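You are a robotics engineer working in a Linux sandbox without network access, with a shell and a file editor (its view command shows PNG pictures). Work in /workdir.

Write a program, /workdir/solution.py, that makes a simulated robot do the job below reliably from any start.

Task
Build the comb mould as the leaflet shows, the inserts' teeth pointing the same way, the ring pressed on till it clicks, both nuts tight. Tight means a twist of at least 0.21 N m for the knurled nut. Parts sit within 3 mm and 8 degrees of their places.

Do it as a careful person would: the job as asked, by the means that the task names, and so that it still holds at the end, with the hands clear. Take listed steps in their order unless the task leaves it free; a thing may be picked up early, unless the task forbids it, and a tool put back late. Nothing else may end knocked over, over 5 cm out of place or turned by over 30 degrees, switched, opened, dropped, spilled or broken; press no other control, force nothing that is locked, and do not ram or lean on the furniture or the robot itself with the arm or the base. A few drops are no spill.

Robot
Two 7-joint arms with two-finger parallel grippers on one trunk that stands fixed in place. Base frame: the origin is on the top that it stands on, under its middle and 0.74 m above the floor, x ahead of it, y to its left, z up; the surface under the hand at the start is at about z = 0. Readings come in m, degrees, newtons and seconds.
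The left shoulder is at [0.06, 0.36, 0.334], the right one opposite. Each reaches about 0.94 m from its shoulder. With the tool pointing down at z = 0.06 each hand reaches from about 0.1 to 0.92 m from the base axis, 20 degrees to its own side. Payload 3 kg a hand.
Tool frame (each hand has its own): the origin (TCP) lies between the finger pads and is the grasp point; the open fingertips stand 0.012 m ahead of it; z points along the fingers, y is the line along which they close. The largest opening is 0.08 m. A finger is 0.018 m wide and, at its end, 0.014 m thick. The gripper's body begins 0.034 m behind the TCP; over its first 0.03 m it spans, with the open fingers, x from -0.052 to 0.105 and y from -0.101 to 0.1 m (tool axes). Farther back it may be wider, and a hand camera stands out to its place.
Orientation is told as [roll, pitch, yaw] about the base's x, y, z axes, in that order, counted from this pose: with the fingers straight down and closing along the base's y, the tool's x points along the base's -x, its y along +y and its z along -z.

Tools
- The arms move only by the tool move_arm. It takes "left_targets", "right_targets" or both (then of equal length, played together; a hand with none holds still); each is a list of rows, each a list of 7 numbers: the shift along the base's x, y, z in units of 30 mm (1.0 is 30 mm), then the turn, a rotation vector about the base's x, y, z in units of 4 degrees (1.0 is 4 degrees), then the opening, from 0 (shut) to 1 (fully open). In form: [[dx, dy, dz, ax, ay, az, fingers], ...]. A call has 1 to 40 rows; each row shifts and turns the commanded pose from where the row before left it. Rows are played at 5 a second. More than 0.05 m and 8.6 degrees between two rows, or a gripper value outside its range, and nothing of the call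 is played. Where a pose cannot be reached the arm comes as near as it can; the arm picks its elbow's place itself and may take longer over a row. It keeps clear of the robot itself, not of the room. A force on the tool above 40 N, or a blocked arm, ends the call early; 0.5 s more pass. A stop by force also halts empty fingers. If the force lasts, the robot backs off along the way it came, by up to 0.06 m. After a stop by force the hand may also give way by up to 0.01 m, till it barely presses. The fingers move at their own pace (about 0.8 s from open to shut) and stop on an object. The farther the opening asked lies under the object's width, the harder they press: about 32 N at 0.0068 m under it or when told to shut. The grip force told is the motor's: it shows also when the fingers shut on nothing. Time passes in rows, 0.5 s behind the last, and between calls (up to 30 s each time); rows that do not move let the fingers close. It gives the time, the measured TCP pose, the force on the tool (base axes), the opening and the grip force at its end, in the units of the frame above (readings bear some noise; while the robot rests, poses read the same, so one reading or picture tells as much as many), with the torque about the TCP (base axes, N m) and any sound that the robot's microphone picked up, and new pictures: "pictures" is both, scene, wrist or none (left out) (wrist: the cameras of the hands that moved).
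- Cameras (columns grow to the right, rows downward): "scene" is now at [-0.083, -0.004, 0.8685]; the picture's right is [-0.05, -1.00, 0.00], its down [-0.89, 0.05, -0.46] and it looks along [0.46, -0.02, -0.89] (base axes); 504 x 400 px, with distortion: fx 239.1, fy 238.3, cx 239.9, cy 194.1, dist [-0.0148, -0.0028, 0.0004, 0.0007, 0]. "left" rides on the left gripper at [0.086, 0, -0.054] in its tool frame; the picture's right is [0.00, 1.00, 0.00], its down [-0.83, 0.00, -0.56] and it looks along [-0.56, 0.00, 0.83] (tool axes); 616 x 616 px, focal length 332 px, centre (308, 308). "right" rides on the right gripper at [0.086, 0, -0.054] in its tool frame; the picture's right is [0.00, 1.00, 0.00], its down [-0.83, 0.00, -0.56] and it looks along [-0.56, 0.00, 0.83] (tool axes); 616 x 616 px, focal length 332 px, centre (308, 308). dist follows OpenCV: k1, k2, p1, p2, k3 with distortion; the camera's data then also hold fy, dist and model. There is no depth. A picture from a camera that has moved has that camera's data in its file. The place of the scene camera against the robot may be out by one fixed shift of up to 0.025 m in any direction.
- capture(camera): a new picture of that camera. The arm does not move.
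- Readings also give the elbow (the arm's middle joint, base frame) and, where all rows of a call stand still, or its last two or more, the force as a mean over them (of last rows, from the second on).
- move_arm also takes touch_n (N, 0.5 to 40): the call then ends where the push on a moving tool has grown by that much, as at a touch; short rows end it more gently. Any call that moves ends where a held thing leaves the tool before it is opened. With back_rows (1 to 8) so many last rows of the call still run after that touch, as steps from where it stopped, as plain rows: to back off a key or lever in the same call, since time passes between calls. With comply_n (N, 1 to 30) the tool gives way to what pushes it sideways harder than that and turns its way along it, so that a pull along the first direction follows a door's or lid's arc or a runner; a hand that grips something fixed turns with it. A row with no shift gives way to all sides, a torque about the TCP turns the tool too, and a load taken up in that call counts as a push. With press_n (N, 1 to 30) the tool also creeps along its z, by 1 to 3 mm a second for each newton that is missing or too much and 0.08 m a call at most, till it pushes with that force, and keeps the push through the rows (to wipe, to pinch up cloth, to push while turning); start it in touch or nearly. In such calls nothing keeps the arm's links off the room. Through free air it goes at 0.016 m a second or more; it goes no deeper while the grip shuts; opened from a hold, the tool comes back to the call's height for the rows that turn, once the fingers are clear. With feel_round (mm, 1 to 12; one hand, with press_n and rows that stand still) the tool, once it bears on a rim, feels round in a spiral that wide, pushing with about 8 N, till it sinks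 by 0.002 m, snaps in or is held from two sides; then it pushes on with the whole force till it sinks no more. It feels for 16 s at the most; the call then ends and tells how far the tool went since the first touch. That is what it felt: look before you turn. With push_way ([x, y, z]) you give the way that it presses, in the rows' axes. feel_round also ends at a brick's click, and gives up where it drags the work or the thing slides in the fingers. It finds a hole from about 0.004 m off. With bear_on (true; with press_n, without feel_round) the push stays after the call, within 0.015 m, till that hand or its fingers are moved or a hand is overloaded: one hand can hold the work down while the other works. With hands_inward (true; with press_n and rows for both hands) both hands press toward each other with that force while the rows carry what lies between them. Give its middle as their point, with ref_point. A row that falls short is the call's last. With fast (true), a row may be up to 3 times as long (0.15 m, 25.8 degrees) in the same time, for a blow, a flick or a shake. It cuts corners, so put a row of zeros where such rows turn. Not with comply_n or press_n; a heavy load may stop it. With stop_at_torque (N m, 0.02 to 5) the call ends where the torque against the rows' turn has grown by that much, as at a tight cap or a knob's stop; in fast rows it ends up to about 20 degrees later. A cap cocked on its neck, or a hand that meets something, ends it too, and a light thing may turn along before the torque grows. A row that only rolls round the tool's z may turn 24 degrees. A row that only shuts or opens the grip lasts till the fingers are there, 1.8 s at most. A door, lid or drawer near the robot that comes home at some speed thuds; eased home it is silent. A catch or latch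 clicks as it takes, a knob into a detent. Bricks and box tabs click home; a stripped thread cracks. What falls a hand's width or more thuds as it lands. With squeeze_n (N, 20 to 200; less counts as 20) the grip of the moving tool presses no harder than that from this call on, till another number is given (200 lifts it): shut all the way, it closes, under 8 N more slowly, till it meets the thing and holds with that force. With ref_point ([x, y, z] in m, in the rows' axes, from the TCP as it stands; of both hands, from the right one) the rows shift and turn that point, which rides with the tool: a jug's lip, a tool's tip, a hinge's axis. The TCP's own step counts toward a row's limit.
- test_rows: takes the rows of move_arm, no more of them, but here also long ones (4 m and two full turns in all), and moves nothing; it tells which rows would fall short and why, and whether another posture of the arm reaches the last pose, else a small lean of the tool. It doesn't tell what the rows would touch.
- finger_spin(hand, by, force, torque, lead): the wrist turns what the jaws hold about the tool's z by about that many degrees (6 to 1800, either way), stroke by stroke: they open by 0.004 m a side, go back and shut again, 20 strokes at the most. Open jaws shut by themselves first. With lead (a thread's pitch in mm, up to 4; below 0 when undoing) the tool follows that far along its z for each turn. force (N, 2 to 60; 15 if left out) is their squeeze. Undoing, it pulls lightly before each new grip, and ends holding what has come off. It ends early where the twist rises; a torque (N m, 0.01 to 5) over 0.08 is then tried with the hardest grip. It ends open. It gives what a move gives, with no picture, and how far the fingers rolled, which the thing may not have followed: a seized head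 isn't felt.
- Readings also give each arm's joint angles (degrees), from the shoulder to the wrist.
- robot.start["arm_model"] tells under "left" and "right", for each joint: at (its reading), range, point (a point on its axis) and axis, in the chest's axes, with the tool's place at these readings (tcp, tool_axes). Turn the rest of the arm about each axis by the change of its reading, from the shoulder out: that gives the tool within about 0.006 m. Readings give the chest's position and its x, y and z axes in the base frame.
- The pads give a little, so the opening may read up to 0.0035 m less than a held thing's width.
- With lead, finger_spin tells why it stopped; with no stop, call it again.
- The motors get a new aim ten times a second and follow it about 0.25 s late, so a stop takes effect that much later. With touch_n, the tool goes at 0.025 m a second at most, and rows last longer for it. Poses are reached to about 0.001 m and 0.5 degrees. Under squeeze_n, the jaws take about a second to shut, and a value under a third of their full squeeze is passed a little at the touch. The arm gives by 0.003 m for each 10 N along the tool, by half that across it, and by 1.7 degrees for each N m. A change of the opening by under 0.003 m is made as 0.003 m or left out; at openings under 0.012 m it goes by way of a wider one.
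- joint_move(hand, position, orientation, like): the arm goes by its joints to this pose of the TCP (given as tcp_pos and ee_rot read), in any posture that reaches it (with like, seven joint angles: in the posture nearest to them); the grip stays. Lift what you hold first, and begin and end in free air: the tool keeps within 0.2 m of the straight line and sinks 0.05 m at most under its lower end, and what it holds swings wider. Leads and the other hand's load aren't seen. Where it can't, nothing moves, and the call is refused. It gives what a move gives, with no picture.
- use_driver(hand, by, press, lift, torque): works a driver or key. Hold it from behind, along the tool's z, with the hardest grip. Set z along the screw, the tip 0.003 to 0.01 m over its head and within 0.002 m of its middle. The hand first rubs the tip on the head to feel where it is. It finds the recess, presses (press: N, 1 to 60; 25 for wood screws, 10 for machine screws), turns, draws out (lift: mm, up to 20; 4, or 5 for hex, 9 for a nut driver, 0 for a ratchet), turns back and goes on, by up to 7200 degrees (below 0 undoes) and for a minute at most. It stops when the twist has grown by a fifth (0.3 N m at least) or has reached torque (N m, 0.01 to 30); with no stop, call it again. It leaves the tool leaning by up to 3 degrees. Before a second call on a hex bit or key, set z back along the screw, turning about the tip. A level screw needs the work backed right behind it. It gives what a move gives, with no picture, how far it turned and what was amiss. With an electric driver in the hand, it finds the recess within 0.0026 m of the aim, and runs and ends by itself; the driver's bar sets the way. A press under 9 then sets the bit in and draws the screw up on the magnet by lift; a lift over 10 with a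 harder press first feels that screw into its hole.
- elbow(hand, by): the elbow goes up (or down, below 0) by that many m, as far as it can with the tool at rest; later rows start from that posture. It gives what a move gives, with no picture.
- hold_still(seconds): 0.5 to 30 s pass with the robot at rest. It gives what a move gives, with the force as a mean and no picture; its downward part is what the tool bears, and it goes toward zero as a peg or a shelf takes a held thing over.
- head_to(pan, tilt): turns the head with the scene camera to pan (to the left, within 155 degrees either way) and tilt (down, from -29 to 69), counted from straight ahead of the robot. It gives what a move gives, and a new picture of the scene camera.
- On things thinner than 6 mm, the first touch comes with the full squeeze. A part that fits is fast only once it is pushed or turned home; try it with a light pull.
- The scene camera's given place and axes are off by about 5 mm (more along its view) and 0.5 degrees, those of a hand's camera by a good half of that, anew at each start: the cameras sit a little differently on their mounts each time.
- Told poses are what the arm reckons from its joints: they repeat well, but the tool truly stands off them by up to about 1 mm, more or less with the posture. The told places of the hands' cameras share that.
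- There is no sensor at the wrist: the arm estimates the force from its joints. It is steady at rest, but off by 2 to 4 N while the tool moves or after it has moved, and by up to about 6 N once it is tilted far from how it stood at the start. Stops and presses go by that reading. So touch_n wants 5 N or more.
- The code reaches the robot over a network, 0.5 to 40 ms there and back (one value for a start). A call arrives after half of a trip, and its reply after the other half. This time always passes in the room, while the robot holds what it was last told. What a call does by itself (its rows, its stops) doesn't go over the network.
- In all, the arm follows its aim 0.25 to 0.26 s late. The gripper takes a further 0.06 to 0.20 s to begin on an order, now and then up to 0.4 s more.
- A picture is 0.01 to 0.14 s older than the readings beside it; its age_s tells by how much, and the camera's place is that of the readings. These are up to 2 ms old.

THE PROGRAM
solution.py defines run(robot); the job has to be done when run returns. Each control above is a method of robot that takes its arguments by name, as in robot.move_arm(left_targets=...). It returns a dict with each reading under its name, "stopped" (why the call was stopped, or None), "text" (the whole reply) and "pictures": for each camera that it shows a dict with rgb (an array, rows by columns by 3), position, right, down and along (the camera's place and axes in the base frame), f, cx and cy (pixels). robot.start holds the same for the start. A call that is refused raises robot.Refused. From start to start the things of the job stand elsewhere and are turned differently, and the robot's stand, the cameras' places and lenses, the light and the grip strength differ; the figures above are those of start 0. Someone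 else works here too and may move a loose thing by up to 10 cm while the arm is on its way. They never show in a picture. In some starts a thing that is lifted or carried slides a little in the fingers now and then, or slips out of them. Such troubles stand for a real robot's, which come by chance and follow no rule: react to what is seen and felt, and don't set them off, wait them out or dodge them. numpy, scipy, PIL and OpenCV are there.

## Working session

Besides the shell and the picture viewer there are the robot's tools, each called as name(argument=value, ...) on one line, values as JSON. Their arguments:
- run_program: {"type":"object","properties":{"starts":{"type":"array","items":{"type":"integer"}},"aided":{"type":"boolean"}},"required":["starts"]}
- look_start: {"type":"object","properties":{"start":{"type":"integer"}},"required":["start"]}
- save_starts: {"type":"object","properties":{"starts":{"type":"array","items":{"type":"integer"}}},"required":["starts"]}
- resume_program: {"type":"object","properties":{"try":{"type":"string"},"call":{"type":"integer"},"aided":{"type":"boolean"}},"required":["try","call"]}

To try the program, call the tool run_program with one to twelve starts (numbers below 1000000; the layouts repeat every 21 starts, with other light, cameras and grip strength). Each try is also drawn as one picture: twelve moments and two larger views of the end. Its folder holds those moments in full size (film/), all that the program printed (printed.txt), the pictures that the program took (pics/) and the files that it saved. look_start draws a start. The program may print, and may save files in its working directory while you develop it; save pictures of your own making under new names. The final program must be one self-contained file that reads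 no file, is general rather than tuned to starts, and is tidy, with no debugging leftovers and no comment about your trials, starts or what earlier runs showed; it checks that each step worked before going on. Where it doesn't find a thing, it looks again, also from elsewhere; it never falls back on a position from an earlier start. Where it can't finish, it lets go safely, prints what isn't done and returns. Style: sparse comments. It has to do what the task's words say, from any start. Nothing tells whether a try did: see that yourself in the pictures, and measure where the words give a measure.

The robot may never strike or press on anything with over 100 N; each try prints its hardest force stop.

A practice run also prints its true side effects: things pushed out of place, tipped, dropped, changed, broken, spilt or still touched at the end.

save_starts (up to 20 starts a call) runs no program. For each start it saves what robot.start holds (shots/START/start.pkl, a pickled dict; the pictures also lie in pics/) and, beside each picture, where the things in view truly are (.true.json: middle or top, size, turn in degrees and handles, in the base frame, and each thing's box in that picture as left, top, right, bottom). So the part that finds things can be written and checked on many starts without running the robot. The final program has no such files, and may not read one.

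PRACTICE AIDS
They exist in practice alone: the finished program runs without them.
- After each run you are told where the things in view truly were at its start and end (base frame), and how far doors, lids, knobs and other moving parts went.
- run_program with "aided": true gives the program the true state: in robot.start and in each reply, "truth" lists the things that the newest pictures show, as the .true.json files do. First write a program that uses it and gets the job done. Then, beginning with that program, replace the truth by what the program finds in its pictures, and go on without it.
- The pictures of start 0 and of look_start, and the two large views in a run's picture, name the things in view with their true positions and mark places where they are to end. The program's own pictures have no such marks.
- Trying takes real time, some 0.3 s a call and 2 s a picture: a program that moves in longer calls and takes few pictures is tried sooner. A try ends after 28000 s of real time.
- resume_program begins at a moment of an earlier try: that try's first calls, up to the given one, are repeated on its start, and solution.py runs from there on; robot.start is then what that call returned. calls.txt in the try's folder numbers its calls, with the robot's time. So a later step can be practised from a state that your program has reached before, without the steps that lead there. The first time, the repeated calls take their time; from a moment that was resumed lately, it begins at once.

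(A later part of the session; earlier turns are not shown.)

run_program(starts=[45,46,49,50,54,57,61,63], aided=true)

```text
start 45: the program ran to its end; ended at 607 s after 351 calls; force stops 0; side effects: none; picture: runs/042_start45/film.png
truly, at the start (base frame, m): mould base middle [0.525, 0.013, 0.049], turned 172.0 degrees; ejector plate middle [0.159, -0.091, 0.024], turned 94.0 degrees; spacer block middle [0.499, 0.145, 0.016], turned 108.0 degrees; spacer block middle [0.328, 0.01, 0.016], turned -122.0 degrees; return spring middle [0.518, -0.092, 0.011], turned 45.0 degrees; cavity plate middle [0.273, 0.141, 0.008], turned 12.0 degrees; brass comb insert middle [0.449, -0.153, 0.007], turned -93.0 degrees; copper comb insert middle [0.075, 0.088, 0.007], turned -17.0 degrees; guide bush middle [0.445, -0.085, 0.007], turned -85.0 degrees; guide bush middle [0.784, -0.044, 0.007], turned -95.0 degrees; top plate middle [0.798, 0.279, 0.01], turned 136.0 degrees; locating ring middle [0.84, -0.179, 0.006], turned 73.0 degrees; knurled nut middle [0.678, 0.118, 0.008], turned -162.0 degrees; knurled nut middle [0.673, -0.134, 0.008], turned -27.0 degrees; leaflet middle [0.443, 0.324, 0.133], turned -3.0 degrees; bush stand middle [0.795, 0.035, 0.007], turned 0.0 degrees
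truly, at the end (base frame, m): mould base middle [0.525, 0.013, 0.049], turned 172.0 degrees; ejector plate middle [0.525, 0.012, 0.04], turned 172.0 degrees; spacer block middle [0.59, 0.004, 0.032], turned 172.0 degrees; return spring middle [0.487, 0.038, 0.037], turned 32.0 degrees; spacer block middle [0.46, 0.021, 0.032], turned 172.0 degrees; return spring middle [0.531, -0.105, 0.011], turned -175.0 degrees; cavity plate middle [0.273, 0.141, 0.008], turned 12.0 degrees; brass comb insert middle [0.449, -0.153, 0.007], turned -93.0 degrees; copper comb insert middle [0.075, 0.088, 0.007], turned -17.0 degrees; guide bush middle [0.374, -0.064, 0.007], turned 173.0 degrees; top plate middle [0.798, 0.279, 0.01], turned 136.0 degrees; sprue bush middle [0.334, 0.015, 0.012], turned 40.0 degrees; knurled nut middle [0.678, 0.118, 0.008], turned -162.0 degrees; knurled nut middle [0.673, -0.134, 0.008], turned -27.0 degrees; bush stand middle [0.795, 0.035, 0.007], turned 0.0 degrees; leaflet middle [0.443, 0.324, 0.133], turned -3.0 degrees
22 Trying again: no free way for the left arm.
97 Trying again: the spacer isn't where it was.
134 Trying again: the spacer was let go.
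287 Trying again: the spring was let go.
351 no hand
done ['cop', 'bra', 'top', 'sta', 'cav', 'nut', 'nut', 'rin', 'spr', 'spr', 'bus', 'bus', 'spr'] []
real s 798

start 46: the program ran to its end; ended at 480 s after 289 calls; force stops 0; side effects: none; picture: runs/042_start46/film.png
truly, at the start (base frame, m): mould base middle [0.708, -0.175, 0.049], turned 145.0 degrees; ejector plate middle [0.345, 0.007, 0.024], turned -26.0 degrees; spacer block middle [0.136, -0.165, 0.016], turned 3.0 degrees; return spring middle [0.491, -0.073, 0.011], turned -82.0 degrees; spacer block middle [0.185, -0.02, 0.016], turned 34.0 degrees; cavity plate middle [0.324, 0.137, 0.008], turned -25.0 degrees; brass comb insert middle [0.434, -0.09, 0.007], turned 36.0 degrees; copper comb insert middle [0.308, -0.151, 0.007], turned -154.0 degrees; guide bush middle [0.646, 0.059, 0.007], turned -76.0 degrees; top plate middle [0.761, 0.108, 0.01], turned 8.0 degrees; sprue bush middle [0.781, 0.214, 0.012], turned 41.0 degrees; locating ring middle [0.57, 0.015, 0.006], turned -31.0 degrees; knurled nut middle [0.606, 0.119, 0.008], turned -12.0 degrees; knurled nut middle [0.454, 0.124, 0.008], turned -69.0 degrees; leaflet middle [0.459, 0.32, 0.133], turned -3.0 degrees
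truly, at the end (base frame, m): mould base middle [0.708, -0.175, 0.049], turned 145.0 degrees; ejector plate middle [0.708, -0.175, 0.04], turned 145.0 degrees; spacer block middle [0.761, -0.213, 0.032], turned 145.0 degrees; return spring middle [0.634, -0.128, 0.027], turned 70.0 degrees; spacer block middle [0.654, -0.137, 0.032], turned 145.0 degrees; cavity plate middle [0.324, 0.137, 0.008], turned -25.0 degrees; brass comb insert middle [0.434, -0.09, 0.007], turned 36.0 degrees; copper comb insert middle [0.308, -0.151, 0.007], turned -154.0 degrees; guide bush middle [0.439, -0.156, 0.007], turned 51.0 degrees; guide bush middle [0.646, 0.059, 0.007], turned -76.0 degrees; top plate middle [0.761, 0.108, 0.01], turned 8.0 degrees; locating ring middle [0.53, 0.015, 0.006], turned 161.0 degrees; knurled nut middle [0.606, 0.119, 0.008], turned -12.0 degrees; knurled nut middle [0.454, 0.124, 0.008], turned -69.0 degrees; bush stand middle [0.795, 0.035, 0.007], turned 0.0 degrees; leaflet middle [0.459, 0.32, 0.133], turned -3.0 degrees
82 Trying again: the spacer was let go.
263 Trying again: the spring was let go.
289 no hand
done ['cop', 'bra', 'top', 'sta', 'cav', 'nut', 'rin', 'nut', 'spr', 'spr', 'bus', 'bus', 'spr'] []
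real s 629

start 49: the program ran to its end; ended at 2369 s after 1225 calls; force stops 2, the hardest at 43 N; side effects: none; picture: runs/042_start49/film.png
truly, at the start (base frame, m): mould base middle [0.513, 0.077, 0.049], turned 154.0 degrees; ejector plate middle [0.147, -0.055, 0.024], turned -76.0 degrees; spacer block middle [0.547, -0.142, 0.016], turned 151.0 degrees; spacer block middle [0.349, 0.139, 0.016], turned -27.0 degrees; cavity plate middle [0.162, 0.115, 0.008], turned -104.0 degrees; brass comb insert middle [0.401, -0.146, 0.007], turned 166.0 degrees; copper comb insert middle [0.348, -0.067, 0.007], turned 159.0 degrees; guide bush middle [0.709, 0.032, 0.007], turned -11.0 degrees; guide bush middle [0.899, 0.226, 0.007], turned 81.0 degrees; top plate middle [0.713, -0.214, 0.01], turned 117.0 degrees; sprue bush middle [0.704, 0.128, 0.012], turned -75.0 degrees; locating ring middle [0.823, -0.032, 0.006], turned 28.0 degrees; knurled nut middle [0.897, -0.113, 0.008], turned 134.0 degrees; knurled nut middle [0.655, -0.032, 0.008], turned -86.0 degrees; leaflet middle [0.503, 0.301, 0.133], turned -2.0 degrees; bush stand middle [0.795, 0.035, 0.007], turned 0.0 degrees
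truly, at the end (base frame, m): 
154 Trying again: the ejector was let go.
223 Trying again: the spring was let go.
328 Trying again: the cavity was let go.
503 Trying again: the copper slipped out.
573 Trying again: the bush was let go.
699 Trying again: the top was let go.
802 Trying again: the top doesn't go down to its seat.
844 Trying again: the top doesn't go down to its seat.
892 Trying again: the top doesn't go down to its seat.
935 Trying again: the top doesn't go down to its seat.
962 Trying again: the top slipped out.
991 Trying again: the top slipped out.
1040 Trying again: the top doesn't go down to its seat.
1088 Trying again: the top doesn't go down to its seat.
1131 Trying again: the top doesn't go down to its seat.
1174 Trying again: the top doesn't go down to its seat.
1217 Trying again: the top doesn't go down to its seat.
1225 Not done: top, sprue, ring, nut, nut.
done ['top', 'sta', 'rin', 'nut', 'nut', 'spr'] []
real s 3681

start 50: the program ran to its end; ended at 2626 s after 1420 calls; force stops 1, the hardest at 40 N; side effects: cm ejector was dropped, not set down; cm nut1 was dropped, not set down; cm riser0 was dropped, not set down; picture: runs/042_start50/film.png
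truly, at the start (base frame, m): mould base middle [0.541, 0.04, 0.049], turned -10.0 degrees; ejector plate middle [0.314, 0.006, 0.024], turned 153.0 degrees; spacer block middle [0.459, -0.2, 0.016], turned 25.0 degrees; spacer block middle [0.148, -0.017, 0.016], turned 69.0 degrees; cavity plate middle [0.313, 0.161, 0.008], turned 3.0 degrees; brass comb insert middle [0.598, -0.147, 0.007], turned 144.0 degrees; copper comb insert middle [0.162, -0.209, 0.007], turned 84.0 degrees; guide bush middle [0.42, -0.065, 0.007], turned 71.0 degrees; guide bush middle [0.487, 0.154, 0.007], turned -9.0 degrees; top plate middle [0.731, -0.133, 0.01], turned 130.0 degrees; sprue bush middle [0.867, -0.022, 0.012], turned 15.0 degrees; locating ring middle [0.602, -0.064, 0.006], turned 18.0 degrees; knurled nut middle [0.717, 0.249, 0.008], turned 69.0 degrees; knurled nut middle [0.616, 0.149, 0.008], turned -140.0 degrees; leaflet middle [0.432, 0.317, 0.133], turned 1.0 degrees
truly, at the end (base frame, m): mould base middle [0.54, 0.039, 0.049], turned -10.0 degrees; ejector plate middle [0.54, 0.039, 0.04], turned -10.0 degrees; spacer block middle [0.605, 0.028, 0.032], turned 170.0 degrees; spacer block middle [0.475, 0.051, 0.032], turned -10.0 degrees; cavity plate middle [0.54, 0.039, 0.056], turned -10.0 degrees; top plate middle [0.541, 0.038, 0.074], turned -10.0 degrees; sprue bush middle [0.541, 0.038, 0.084], turned 176.0 degrees; locating ring middle [0.541, 0.038, 0.09], turned -70.0 degrees; knurled nut middle [0.605, 0.027, 0.092], turned 127.0 degrees; knurled nut middle [0.475, 0.051, 0.092], turned -138.0 degrees
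72 Trying again: the spacer isn't where it was.
105 Trying again: the spacer was let go.
215 Trying again: the ejector was let go.
354 Trying again: stopped (right hand): the force on the tool passed its limit at 40 N (the readings are from after the stop); the commanded pose is now the measured one.
478 Trying again: the spring was let go.
565 Trying again: the spring was let go.
743 Trying again: the brass slipped out.
828 Trying again: the copper was let go.
902 Trying again: the bush was let go.
979 Trying again: the bush was let go.
1184 Trying again: the nut was let go.
1420 The mould is built.
done ['sta'] []
real s 2508

start 54: the program ran to its end; ended at 576 s after 351 calls; force stops 0; side effects: none; picture: runs/042_start54/film.png
truly, at the start (base frame, m): mould base middle [0.332, 0.164, 0.049], turned -172.0 degrees; ejector plate middle [0.429, 0.384, 0.024], turned -64.0 degrees; spacer block middle [0.412, 0.546, 0.016], turned -75.0 degrees; return spring middle [0.537, 0.155, 0.011], turned 37.0 degrees; spacer block middle [0.192, 0.227, 0.016], turned -178.0 degrees; return spring middle [0.486, 0.515, 0.011], turned 124.0 degrees; cavity plate middle [0.549, 0.404, 0.008], turned -80.0 degrees; brass comb insert middle [0.547, 0.27, 0.007], turned 83.0 degrees; copper comb insert middle [0.408, 0.651, 0.007], turned -134.0 degrees; top plate middle [0.612, -0.11, 0.01], turned 5.0 degrees; sprue bush middle [0.504, 0.015, 0.012], turned -100.0 degrees; locating ring middle [0.241, -0.097, 0.006], turned -125.0 degrees; knurled nut middle [0.482, 0.226, 0.008], turned 141.0 degrees; knurled nut middle [0.332, 0.038, 0.008], turned 34.0 degrees; bush stand middle [0.435, -0.095, 0.007], turned -90.0 degrees; leaflet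 middle [0.734, 0.236, 0.133], turned -89.0 degrees
truly, at the end (base frame, m): mould base middle [0.332, 0.164, 0.049], turned -172.0 degrees; ejector plate middle [0.382, 0.105, 0.033], turned -172.0 degrees; spacer block middle [0.267, 0.156, 0.032], turned -172.0 degrees; return spring middle [0.535, 0.17, 0.011], turned 122.0 degrees; spacer block middle [0.397, 0.174, 0.032], turned 8.0 degrees; cavity plate middle [0.549, 0.404, 0.008], turned -80.0 degrees; brass comb insert middle [0.547, 0.27, 0.007], turned 83.0 degrees; guide bush middle [0.301, -0.161, 0.007], turned -114.0 degrees; guide bush middle [0.332, -0.218, 0.007], turned -41.0 degrees; top plate middle [0.612, -0.11, 0.01], turned 5.0 degrees; sprue bush middle [0.496, 0.013, 0.012], turned -127.0 degrees; locating ring middle [0.241, -0.097, 0.006], turned -125.0 degrees; knurled nut middle [0.495, 0.091, 0.008], turned -82.0 degrees; knurled nut middle [0.416, 0.012, 0.008], turned -54.0 degrees; leaflet middle [0.734, 0.236, 0.133], turned -89.0 degrees; bush stand middle [0.435, -0.095, 0.007], turned -90.0 degrees
100 Trying again: the spacer slipped out.
202 Trying again: the spacer was let go.
272 Trying again: the ejector was let go.
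351 no hand
done ['cop', 'bra', 'top', 'sta', 'eje', 'cav', 'nut', 'rin', 'spr', 'bus', 'spr', 'nut', 'bus', 'spr'] []
real s 682

start 57: the program ran to its end; ended at 1374 s after 904 calls; force stops 0; side effects: none; picture: runs/042_start57/film.png
truly, at the start (base frame, m): mould base middle [0.448, 0.185, 0.049], turned -87.0 degrees; ejector plate middle [0.306, 0.209, 0.024], turned 120.0 degrees; spacer block middle [0.415, 0.358, 0.016], turned -133.0 degrees; return spring middle [0.408, 0.429, 0.011], turned -86.0 degrees; spacer block middle [0.412, 0.621, 0.016], turned -70.0 degrees; return spring middle [0.46, 0.532, 0.011], turned -158.0 degrees; cavity plate middle [0.552, 0.365, 0.008], turned -88.0 degrees; copper comb insert middle [0.383, 0.509, 0.007], turned 119.0 degrees; top plate middle [0.506, -0.18, 0.01], turned 97.0 degrees; sprue bush middle [0.423, -0.25, 0.012], turned 77.0 degrees; locating ring middle [0.31, 0.068, 0.006], turned 166.0 degrees; knurled nut middle [0.392, 0.016, 0.008], turned -17.0 degrees; knurled nut middle [0.359, -0.165, 0.008], turned 34.0 degrees; leaflet middle [0.71, 0.309, 0.133], turned -87.0 degrees; bush stand middle [0.435, -0.095, 0.007], turned -90.0 degrees
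truly, at the end (base frame, m): mould base middle [0.448, 0.185, 0.049], turned -87.0 degrees; ejector plate middle [0.448, 0.185, 0.04], turned 93.0 degrees; spacer block middle [0.444, 0.251, 0.032], turned 93.0 degrees; return spring middle [0.45, 0.147, 0.037], turned 6.0 degrees; spacer block middle [0.451, 0.119, 0.032], turned -87.0 degrees; cavity plate middle [0.448, 0.185, 0.056], turned -87.0 degrees; top plate middle [0.448, 0.185, 0.074], turned 93.0 degrees; sprue bush middle [0.388, 0.192, 0.013], turned 53.0 degrees; locating ring middle [0.496, 0.013, 0.006], turned 98.0 degrees; knurled nut middle [0.392, 0.016, 0.008], turned -17.0 degrees; knurled nut middle [0.359, -0.165, 0.008], turned 34.0 degrees; bush stand middle [0.435, -0.095, 0.007], turned -90.0 degrees; leaflet middle [0.71, 0.309, 0.133], turned -87.0 degrees
97 Trying again: the spacer isn't where it was.
130 Trying again: the spacer was let go.
238 Trying again: the ejector was let go.
315 Trying again: the spring was let go.
385 Trying again: the spring was let go.
472 Trying again: the cavity was let go.
506 Trying again: the base isn't where it was.
631 Trying again: the brass was let go.
850 Trying again: the sprue was let go.
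873 Trying again: the sprue slipped out.
904 no hand
done ['sta', 'rin', 'nut', 'nut', 'spr'] []
real s 1472

start 61: the program ran to its end; ended at 2692 s after 1458 calls; force stops 0; side effects: cm nut1 on the floor; picture: runs/042_start61/film.png
truly, at the start (base frame, m): mould base middle [0.561, 0.023, 0.049], turned -1.0 degrees; ejector plate middle [0.532, -0.147, 0.024], turned -108.0 degrees; spacer block middle [0.387, -0.188, 0.016], turned -77.0 degrees; return spring middle [0.587, 0.143, 0.011], turned -154.0 degrees; spacer block middle [0.181, 0.011, 0.016], turned 0.0 degrees; return spring middle [0.513, 0.15, 0.011], turned -69.0 degrees; cavity plate middle [0.329, -0.004, 0.008], turned -92.0 degrees; brass comb insert middle [0.209, 0.086, 0.007], turned -33.0 degrees; copper comb insert middle [0.267, 0.175, 0.007], turned -41.0 degrees; guide bush middle [0.419, -0.008, 0.007], turned 120.0 degrees; guide bush middle [0.455, 0.107, 0.007], turned 108.0 degrees; top plate middle [0.854, 0.202, 0.01], turned -24.0 degrees; sprue bush middle [0.708, -0.173, 0.012], turned -173.0 degrees; locating ring middle [0.728, -0.055, 0.006], turned 152.0 degrees; knurled nut middle [0.429, -0.106, 0.008], turned 158.0 degrees; knurled nut middle [0.457, -0.189, 0.008], turned -89.0 degrees
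truly, at the end (base frame, m): mould base middle [0.561, 0.023, 0.049], turned -1.0 degrees; spacer block middle [0.495, 0.023, 0.032], turned -1.0 degrees; spacer block middle [0.627, 0.021, 0.032], turned 0.0 degrees; cavity plate middle [0.56, 0.023, 0.056], turned -1.0 degrees; guide bush middle [0.627, 0.022, 0.071], turned -29.0 degrees; top plate middle [0.561, 0.023, 0.074], turned 179.0 degrees; sprue bush middle [0.562, 0.023, 0.084], turned -23.0 degrees; locating ring middle [0.561, 0.023, 0.09], turned 44.0 degrees; knurled nut middle [0.495, 0.023, 0.092], turned -140.0 degrees; bush stand middle [0.795, 0.035, 0.007], turned 0.0 degrees; leaflet middle [0.441, 0.332, 0.133], turned 1.0 degrees
79 Trying again: the spacer was let go.
229 Trying again: the ejector was let go.
422 Trying again: the spring was let go.
475 Trying again: the spring isn't where it was.
547 Trying again: the cavity was let go.
693 Trying again: the copper was let go.
862 Trying again: the bush was let go.
1054 Trying again: the sprue was let go.
1124 Trying again: the ring was let go.
1199 Trying again: the nut was let go.
1236 Trying again: the nut was let go.
1458 no hand
done ['sta', 'nut'] []
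real s 2444

start 63: the program ran to its end; ended at 767 s after 470 calls; force stops 0; side effects: none; picture: runs/042_start63/film.png
truly, at the start (base frame, m): mould base middle [0.519, 0.04, 0.049], turned -178.0 degrees; ejector plate middle [0.407, -0.223, 0.024], turned -178.0 degrees; spacer block middle [0.211, -0.082, 0.016], turned -74.0 degrees; return spring middle [0.52, -0.074, 0.011], turned 135.0 degrees; spacer block middle [0.109, 0.061, 0.016], turned 150.0 degrees; return spring middle [0.33, -0.048, 0.011], turned -49.0 degrees; cavity plate middle [0.302, 0.121, 0.008], turned -180.0 degrees; brass comb insert middle [0.303, -0.28, 0.007], turned -52.0 degrees; copper comb insert middle [0.143, 0.202, 0.007], turned -67.0 degrees; guide bush middle [0.782, -0.06, 0.007], turned 174.0 degrees; guide bush middle [0.355, 0.015, 0.007], turned -70.0 degrees; top plate middle [0.74, 0.259, 0.01], turned 100.0 degrees; sprue bush middle [0.625, -0.064, 0.012], turned 4.0 degrees; locating ring middle [0.858, -0.048, 0.006], turned 21.0 degrees; knurled nut middle [0.819, 0.053, 0.008], turned 150.0 degrees; knurled nut middle [0.41, -0.114, 0.008], turned -156.0 degrees
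truly, at the end (base frame, m): mould base middle [0.519, 0.04, 0.049], turned -178.0 degrees; ejector plate middle [0.519, 0.039, 0.04], turned -178.0 degrees; spacer block middle [0.453, 0.038, 0.032], turned 2.0 degrees; spacer block middle [0.585, 0.041, 0.032], turned -178.0 degrees; return spring middle [0.48, 0.038, 0.037], turned -103.0 degrees; cavity plate middle [0.601, 0.091, 0.028], turned 177.0 degrees; brass comb insert middle [0.303, -0.28, 0.007], turned -52.0 degrees; copper comb insert middle [0.143, 0.202, 0.007], turned -67.0 degrees; guide bush middle [0.782, -0.06, 0.007], turned 174.0 degrees; guide bush middle [0.355, 0.015, 0.007], turned -70.0 degrees; top plate middle [0.559, -0.184, 0.01], turned -150.0 degrees; sprue bush middle [0.519, -0.065, 0.012], turned 109.0 degrees; locating ring middle [0.858, -0.048, 0.006], turned 21.0 degrees; knurled nut middle [0.676, -0.065, 0.008], turned 169.0 degrees; knurled nut middle [0.41, -0.114, 0.008], turned -156.0 degrees; bush stand middle [0.745, 0.035, 0.007], turned 0.0 degrees
83 Trying again: the spacer was let go.
227 Trying again: the spring was let go.
365 Trying again: the cavity slipped out.
397 Trying again: the cavity was let go.
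470 no hand
done ['cop', 'bra', 'top', 'sta', 'cav', 'nut', 'nut', 'rin', 'bus', 'bus', 'spr'] []
real s 842
```

```bash
cd /workdir && wc -l src/* && ls runs | tail -20
```

```text
    92 src/a_geom.py
   172 src/b_shapes.py
   292 src/c_vision.py
   229 src/d_find.py
   265 src/e_arm.py
   336 src/f_cell.py
   205 src/g_plan.py
   109 src/h_work.py
   362 src/i_do.py
  2062 total
040_start121
040_start122
040_start140
040_start143
041_start44
041_start48
041_start51
041_start53
041_start55
041_start58
041_start60
041_start62
042_start45
042_start46
042_start49
042_start50
042_start54
042_start57
042_start61
042_start63
```

```bash
cd /workdir && cat src/i_do.py
```

```text
# ---------------------------------------------------------------- handling parts

TIGHT, PITCH, STROKE = 0.21, 1.25, 130
# How far above its seat a part that has to be made fast comes to rest.
FASTENED = {"ring": 0.003, "nut": 0.007}
CLOSE_UP = (8, 6, 4, 3, 2, 2)


def posture_for(arm, pose):
    q, valid = arm.chain.solve(pose[None])
    if not valid[0]:
        raise Trouble(f"a place is out of the {arm.name} arm's reach")
    return q[0]


def glances(cell, arm, pose, offsets, back=True):
    """Views from the reachable offsets (towards the camera, sideways, up) and at last from the tool pose itself."""
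    q = posture_for(arm, pose)
    aside, valid = arm.chain.solve(np.array([shift(*d) @ pose for d in apply(turn(z=yaw_of(pose)), np.array(offsets))]), q)
    postures = [*aside[valid & (cell.space(arm).room(aside, arm.boxes()) > 0.012)]] + [q] * back
    views = []
    for posture in postures:
        arm.travel(posture)
        views.append(arm.look())
    return views


def gone(view, thing, others):
    """Should the view show the thing, and doesn't?"""
    return len(outline(view, thing, others)[0]) > 30 and edge_scores([view], thing, thing.pose[None], others)[0] < FOUND / 2


def reach_for(cell, thing, grasp):
    """Measures the part from close by and brings the open fingers down around it."""
    arm, planned, rise = grasp.arm, thing.pose, rise_at(cell, thing, thing.pose)
    local = grasp.tool @ shift(y=grasp.side)
    cell.other(arm).park()
    arm.set_fingers(opening_for(grasp))
    views = glances(cell, arm, up(planned @ local, rise, thing.footing), [(-0.06, 0, 0.04)])
    search(views, thing, 0.01, 12, cell.obstacles())
    spread = sigma(5, 0.7, 0.1, 5) if thing.on_bench else sigma(5, 1, 2, 5)
    rating = confirm(views, thing, cell.obstacles(), spread=spread, reaches=CLOSE_UP)
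    if rating < 0.85 * FOUND or gone(views[-1], thing, cell.obstacles()):
        thing.pose = planned
        cell.lose(thing, "isn't where it was")
    thing.level()
    if thing.spins:
        thing.pose = shift(*(thing.pose - planned)[:3, 3]) @ planned
    if np.abs(apply(thing.pose @ local, CORNERS * 0.05) - apply(planned @ local, CORNERS * 0.05)).max() > 0.005:
        raise Trouble(f"the {thing.kind} has moved a little")
    above = arm.q
    arm.go(up(thing.pose @ local, rise - 0.005, thing.footing))
    if not arm.move(thing.pose @ local, pace=0.005, touch_n=10):
        arm.chain.shun(above)
        cell.lose(thing, "or something near it was in the fingers' way")


def take(cell, plan):
    arm, thing, grasp = plan.grasp.arm, plan.thing, plan.grasp
    thing.pose = plan.pose
    reach_for(cell, thing, grasp)
    arm.set_fingers(0.0)
    note("held", round(arm.opening * 1e3, 1), round(grasp.width * 1e3, 1))
    if abs(arm.opening - grasp.width) > 0.004:
        arm.set_fingers(opening_for(grasp))
        cell.lose(thing, "didn't come between the fingers")
    along, _, deep = (inv(arm.tool) @ thing.pose @ grasp.tool)[:3, 3]
    arm.load, arm.grip = thing, shift(along, 0, deep) @ inv(grasp.tool)
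    arm.grasp = grasp._replace(tool=inv(arm.grip), side=0.0)


def shove(cell, thing, push, way):
    reach_for(cell, thing, push)
    arm, begin = push.arm, push.arm.tool
    arm.move(shift(*way) @ arm.aim, pace=0.004, touch_n=15)
    thing.pose, thing.lost = shift(*(arm.tool - begin)[:3, 3]) @ thing.pose, True
    arm.go(shift(*-0.004 * unit(way)) @ arm.aim)
    arm.rise()


def check_grip(cell, arm, view):
    """Measures how the load sits between the fingers; tells whether it has slid."""
    thing, view = arm.load, copy.copy(view)
    thing.pose, view.blind = view.tool @ inv(arm.grasp.tool), view.blind[:5]
    if thing.kind == "spring":
        view.keep_yellow()
    sway = 0.0 if thing.shape.round else 1.0
    slides = grid(span(-2 - 8 * sway, 2 + 8 * sway, 0.5), span(-4, 14, 0.5), span(-15 * sway, 15 * sway, 2.5))
    level = view.tool @ turn(y=-np.degrees(np.arcsin(-view.tool[2, 0])))
    poses = level @ np.array([shift(x * MM, 0, z * MM) @ turn(y=pitch) for x, z, pitch in slides]) @ inv(level) @ thing.pose
    size = np.linalg.norm(slides * (2, 1, 0.7), axis=1)
    scores = edge_scores([view], thing, poses, cell.obstacles()) - 0.004 * size - 0.08 * (size > 1.4)
    slid = size[scores.argmax()] > 1.4
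    spread = np.r_[0.7 * MM, 0.3 * MM, 0.4 * MM, np.radians([0.3, 1.0, 0.3])]
    if slid:
        thing.pose, spread = poses[scores.argmax()], spread * (1, 1, 3, 1, 1 + 2 * sway, 1)
    rating = confirm([view], thing, cell.obstacles(), spread=spread, axes=view.tool, reaches=CLOSE_UP[2:])
    arm.grip = inv(view.tool) @ thing.pose
    note("grip %.2f" % rating, slides[scores.argmax()] if slid else "", arm.grip @ arm.grasp.tool)
    if slid:
        arm.grasp = arm.grasp._replace(tool=inv(arm.grip))
    return slid


def put_down(cell, arm):
    """Sets the load down on a free spot of the bench."""
    thing, turned = arm.load, not arm.load.upright
    arm.rise()
    place = resting_place(cell, thing, arm.grasp)
    arm.travel(posture_for(arm, up(place, HOVER) @ inv(arm.grip)))
    above = arm.q
    if arm.move(up(place, 0.012) @ inv(arm.grip), pace=0.005, touch_n=10):
        arm.move(up(place, -0.004) @ inv(arm.grip), pace=0.002, touch_n=6)
    height = thing.pose[2, 3] - place[2, 3]
    note("put down", height * 1e3, place[:3, 3] * 1e3)
    if height > 0.012:
        arm.chain.shun(above)
        raise Trouble("something lies on the free spot")
    arm.let_go()
    thing.pose, thing.stance = up(thing.pose, -height), arm.grasp.stance
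    thing.level()
    thing.lost, thing.staged = turned and tilt_of(thing.stance) < 80, not turned
    if turned:
        arm.move(arm.aim @ shift(z=-0.02))
    arm.rise(max(HOVER, thing.extent[2] + 0.01))


def measure_mould(cell, views, step, screens=()):
    """Brings the base, all that sits on it, and the part that carries the next one up to date."""
    base = copy.copy(cell.base)
    others = [thing for thing in (*cell.obstacles(), *screens) if thing is not cell.base]
    search(views, base, 0.004, 2, others)
    rating = confirm(views, base, others, spread=sigma(3, 0.5, 0.1, 2), reaches=CLOSE_UP)
    base.level()
    note("base %.2f" % rating, inv(cell.base.pose) @ base.pose)
    if rating < FOUND:
        cell.base.lost = True
        raise Trouble("the base isn't where it was")
    cell.place_base(base.pose)
    host = cell.things_of(step.host)[0]
    if host is not cell.base:
        before = host.pose
        rating = confirm(views, host, [cell.base, *others], spread=sigma(0.7, 0.3, 0.1, 1), reaches=CLOSE_UP[2:])
        host.pose = before @ flat(inv(before) @ host.pose)
        note("host %.2f" % rating, inv(base.pose) @ host.pose)


def size_up(cell, plan, step):
    """Views of the mould from the hand that is to bring the part, while it is empty and nothing is in the way."""
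    arm = plan.grasp.arm
    cell.other(arm).park()
    arm.set_fingers(opening_for(plan.grasp))
    hover = up(seat_of(cell, step) @ turn(z=plan.yaw), OVER_STUDS - step.z * MM) @ plan.grasp.tool
    views = glances(cell, arm, hover, [(-0.05, 0.05, 0.02), (-0.03, -0.05, 0.02)])
    measure_mould(cell, views, step)
    return views


def bring_over(cell, plan, step, views):
    """Carries the load to just above its first contact; gives the plan, made anew if the load has slid."""
    arm, thing = plan.grasp.arm, plan.thing
    for _ in range(6):
        arm.rise()
        arm.travel(posture_for(arm, tool_over_seat(cell, plan, step, OVER_STUDS - step.z * MM)))
        arm.move(tool_over_seat(cell, plan, step, (step.lead + 8) * MM), touch_n=10)
        views = [*views, arm.look()]
        measure_mould(cell, views, step)
        if not check_grip(cell, arm, views[-1]):
            return plan
        plan = direct_plan(cell, thing, step, arm.grasp)
        if plan is None:
            break
    raise Trouble(f"the {thing.kind} has slid too far in the fingers")


def tool_over_seat(cell, plan, step, height):
    return up(seat_of(cell, step) @ turn(z=plan.yaw), height) @ inv(plan.grasp.arm.grip)


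def lower_in(cell, plan, step, depth):
    """Lowers the load to that height above its seat, feeling round wherever it bears on a rim."""
    arm, seat = plan.grasp.arm, seat_of(cell, step)

    def height():
        return plan.thing.pose[2, 3] - seat[2, 3]

    arm.go(tool_over_seat(cell, plan, step, (step.lead + 3) * MM))
    for force in (8, 14, 18, 22, 26):
        arm.move(up(arm.aim, (depth or -2 * MM) - height()), pace=0.002, touch_n=force)
        note("down", (inv(seat) @ plan.thing.pose)[:3, 3] * 1e3, arm.force)
        if height() < depth + (2.2 if force < 10 else 3.5) * MM:
            return
        # A light stop further down is the stud's shoulder, which only takes a firmer push.
        if force > 10 or height() > (step.lead - 6) * MM:
            reply = arm.rows(np.zeros((5, 6)), press_n=force + 2, feel_round=3, push_way=[0, 0, -1])
            note("felt", (inv(seat) @ plan.thing.pose)[:3, 3] * 1e3, (reply["stopped"] or "")[28:60])
            if height() < depth + 2.2 * MM:
                return
    raise Trouble(f"the {step.kind} doesn't go down to its seat")


def sits(cell, thing, step):
    """Is the part on its seat? If so it is noted as seated."""
    seats = spun([seat_of(cell, step)], thing.shape.period or 360)
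    seat = max(seats, key=lambda pose: pose[:2, 0] @ thing.pose[:2, 0])
    error = inv(seat) @ thing.pose
    in_place = np.abs(error[:2, 3]).max() < 2 * MM and -4 * MM < error[2, 3] < 2 * MM
    thing.seated = bool(in_place and tilt_of(error) < 4 and (thing.spins or abs(yaw_of(error)) < 5))
    note("SEAT", thing.seated, error)
    if thing.seated:
        thing.pose = seat @ flat(error)
    return thing.seated


def check_seat(cell, arm, thing, step, yaw):
    """Looks at the part that was just let go, and tells whether it sits."""
    thing.lost = True
    arm.rise()
    views = [arm.look(), *glances(cell, arm, arm.aim, [(-0.03, 0.05, 0.02), (-0.03, -0.05, 0.02)], back=False)]
    thing.pose = seat_of(cell, step) @ turn(z=yaw)
    measure_mould(cell, views, step, [thing])
    thing.pose = seat = seat_of(cell, step) @ turn(z=yaw)
    poses = np.array([up(seat, height * MM) for height in span(-1, step.lead + 2, 0.5)])
    thing.pose = poses[edge_scores(views, thing, poses, cell.obstacles()).argmax()]
    rating = confirm(views, thing, cell.obstacles(), spread=sigma(1, 1, 2, 3), reaches=CLOSE_UP)
    note("seen %.2f" % rating)
    if rating < 0.9 * FOUND:
        cell.lose(thing, "isn't on its seat")
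    thing.lost = False
    return sits(cell, thing, step)


def press_ring(cell, arm):
    """Pushes the ring down, harder each time, till it is heard to click."""
    for force in (14, 22, 30, 30):
        if not cell.clicks:
            arm.rows(np.zeros((12, 6)), press_n=force)
            note("press", force, arm.tool[2, 3] * 1e3, cell.clicks)
    return bool(cell.clicks)


def stroke(arm, axis, grip, twist):
    """One turn of the wrist on the nut; tells what stopped it, if anything.

    The wrist is wound back first, since near its limit the elbow would swing out.
    """
    arm.go(axis @ turn(z=yaw_of(arm.tool @ DOWN)) @ DOWN)
    sense = np.sign(arm.chain.frames(arm.q)[0, 6, 2, 2])
    back = STROKE / 2 + sense * (15 - np.degrees(arm.q[6]))
    arm.rows([(0, 0, 0, 0, 0, back / 4 / 14)] * 14)
    reply = arm.call("finger_spin", hand=arm.name, by=STROKE, force=grip, torque=twist, lead=PITCH)
    arm.fingers = arm.grasp.width + FINGER_GAP
    note("spun", np.degrees(arm.q).astype(int), (arm.tool - axis)[:3, 3] * 1e3, reply["fingers rolled"], reply["stopped"])
    return reply["stopped"]


def run_down(cell, arm, step):
    """Spins the nut down its stud and pulls it up; tells whether it is tight."""
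    axis = shift(*arm.tool[:2, 3], (seat_of(cell, step) @ inv(arm.grip))[2, 3] + 0.002)

    def spin(grips, twist):
        stops = (stroke(arm, axis, grip, twist) for grip in grips)
        return "torque asked for" in next(filter(None, stops), "")

    arm.let_go()
    spin([20] * 18 + [60] * 6, 1.4 * TIGHT)
    # Weak fingers slip on the knurl before they reach the higher twist; the lower one then has to be met.
    return spin([60], 2.1 * TIGHT) or spin([60] * 6, 1.2 * TIGHT)


def started(cell, thing, step):
    """Is it a ring or a nut that is on already, and needs only to be made fast?"""
    error = inv(seat_of(cell, step)) @ thing.pose
    return step.kind in FASTENED and np.hypot(*error[:2, 3]) < 3 * MM and error[2, 3] < 9 * MM and tilt_of(error) < 10


def set_in(cell, plan, step):
    arm, thing = plan.grasp.arm, plan.thing
    views = [] if started(cell, thing, step) else size_up(cell, plan, step)
    take(cell, plan)
    if views:
        plan = bring_over(cell, plan, step, views)
        cell.clicks = 0
        lower_in(cell, plan, step, FASTENED.get(step.kind, plan.drop))
    fast = press_ring(cell, arm) if step.kind == "ring" else run_down(cell, arm, step) if step.kind == "nut" else True
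    arm.let_go()
    thing.seated = check_seat(cell, arm, thing, step, plan.yaw) and fast
    return thing.seated


def advance(cell, step):
    """Makes one move towards the step; tells whether the step is done."""
    seat_line = np.array([up(seat_of(cell, step), h * MM)[:3, 3] for h in span(0, step.lead, 4)])
    if cell.base.lost:
        cell.look_for(cell.base, seat_line)
        return False
    for arm in cell.arms:
        if arm.load:
            put_down(cell, arm)
        arm.rise()
    checkpoint(cell, step)
    loose = [thing for thing in cell.things_of(step.kind) if not thing.seated]
    for thing in loose:
        if thing.lost and cell.look_for(thing, seat_line) and step.kind not in FASTENED and sits(cell, thing, step):
            return True
    loose = [thing for thing in loose if not thing.lost]
    if not loose:
        raise Trouble(f"the {step.kind} can't be found")
    loose = [t for t in loose if cell.over_mould(t.pose)] or [t for t in loose if not t.upright] or loose
    direct = min(filter(None, (direct_plan(cell, thing, step) for thing in loose)), key=lambda p: p.cost, default=None)
    fetch = None
    if direct is None or direct.cost > DEAR and not (direct.thing.staged or started(cell, direct.thing, step)):
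        fetch = min(filter(None, (fetch_plan(cell, thing) for thing in loose)), key=lambda p: p.cost, default=None)
    if direct and not fetch:
        note("==", step.kind, "direct", direct.grasp.arm.name, round(float(direct.cost), 1), direct.drop)
        return set_in(cell, direct, step)
    push = None if fetch else shove_plan(cell, loose[0])
    if push:
        note("== shove", step.kind, push[1] * 1e3)
        shove(cell, loose[0], *push)
    elif fetch := fetch or clearing_plan(cell, loose[0]):
        note("==", fetch.thing.kind, "fetch", fetch.grasp.arm.name, round(float(fetch.cost), 1), int(np.degrees(np.arcsin((fetch.pose @ fetch.grasp.tool)[2, 0]))))
        take(cell, fetch)
    else:
        raise Trouble(f"no hand can get at the {step.kind}")
    return False


def attempt(action, tries):
    """Repeats the action till it tells of success."""
    for _ in range(tries):
        try:
            if action():
                return True
        except Trouble as trouble:
            print(f"Trying again: {trouble}.")
    return False


def withdraw(cell):
    for arm in cell.arms:
        if arm.load:
            put_down(cell, arm)
        arm.rise()
        arm.park()
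    return True


def build(cell, steps):
    left = list(itertools.dropwhile(lambda step: attempt(lambda: advance(cell, step), 14), steps))
    attempt(lambda: withdraw(cell), 4)
    print("Not done: " + ", ".join(step.kind for step in left) + "." if left else "The mould is built.")


def run(robot):
    cell = Cell(robot)
    if attempt(cell.survey, 3):
        build(cell, STEPS)
    else:
        print("Nothing is done: the bench couldn't be looked over.")
```

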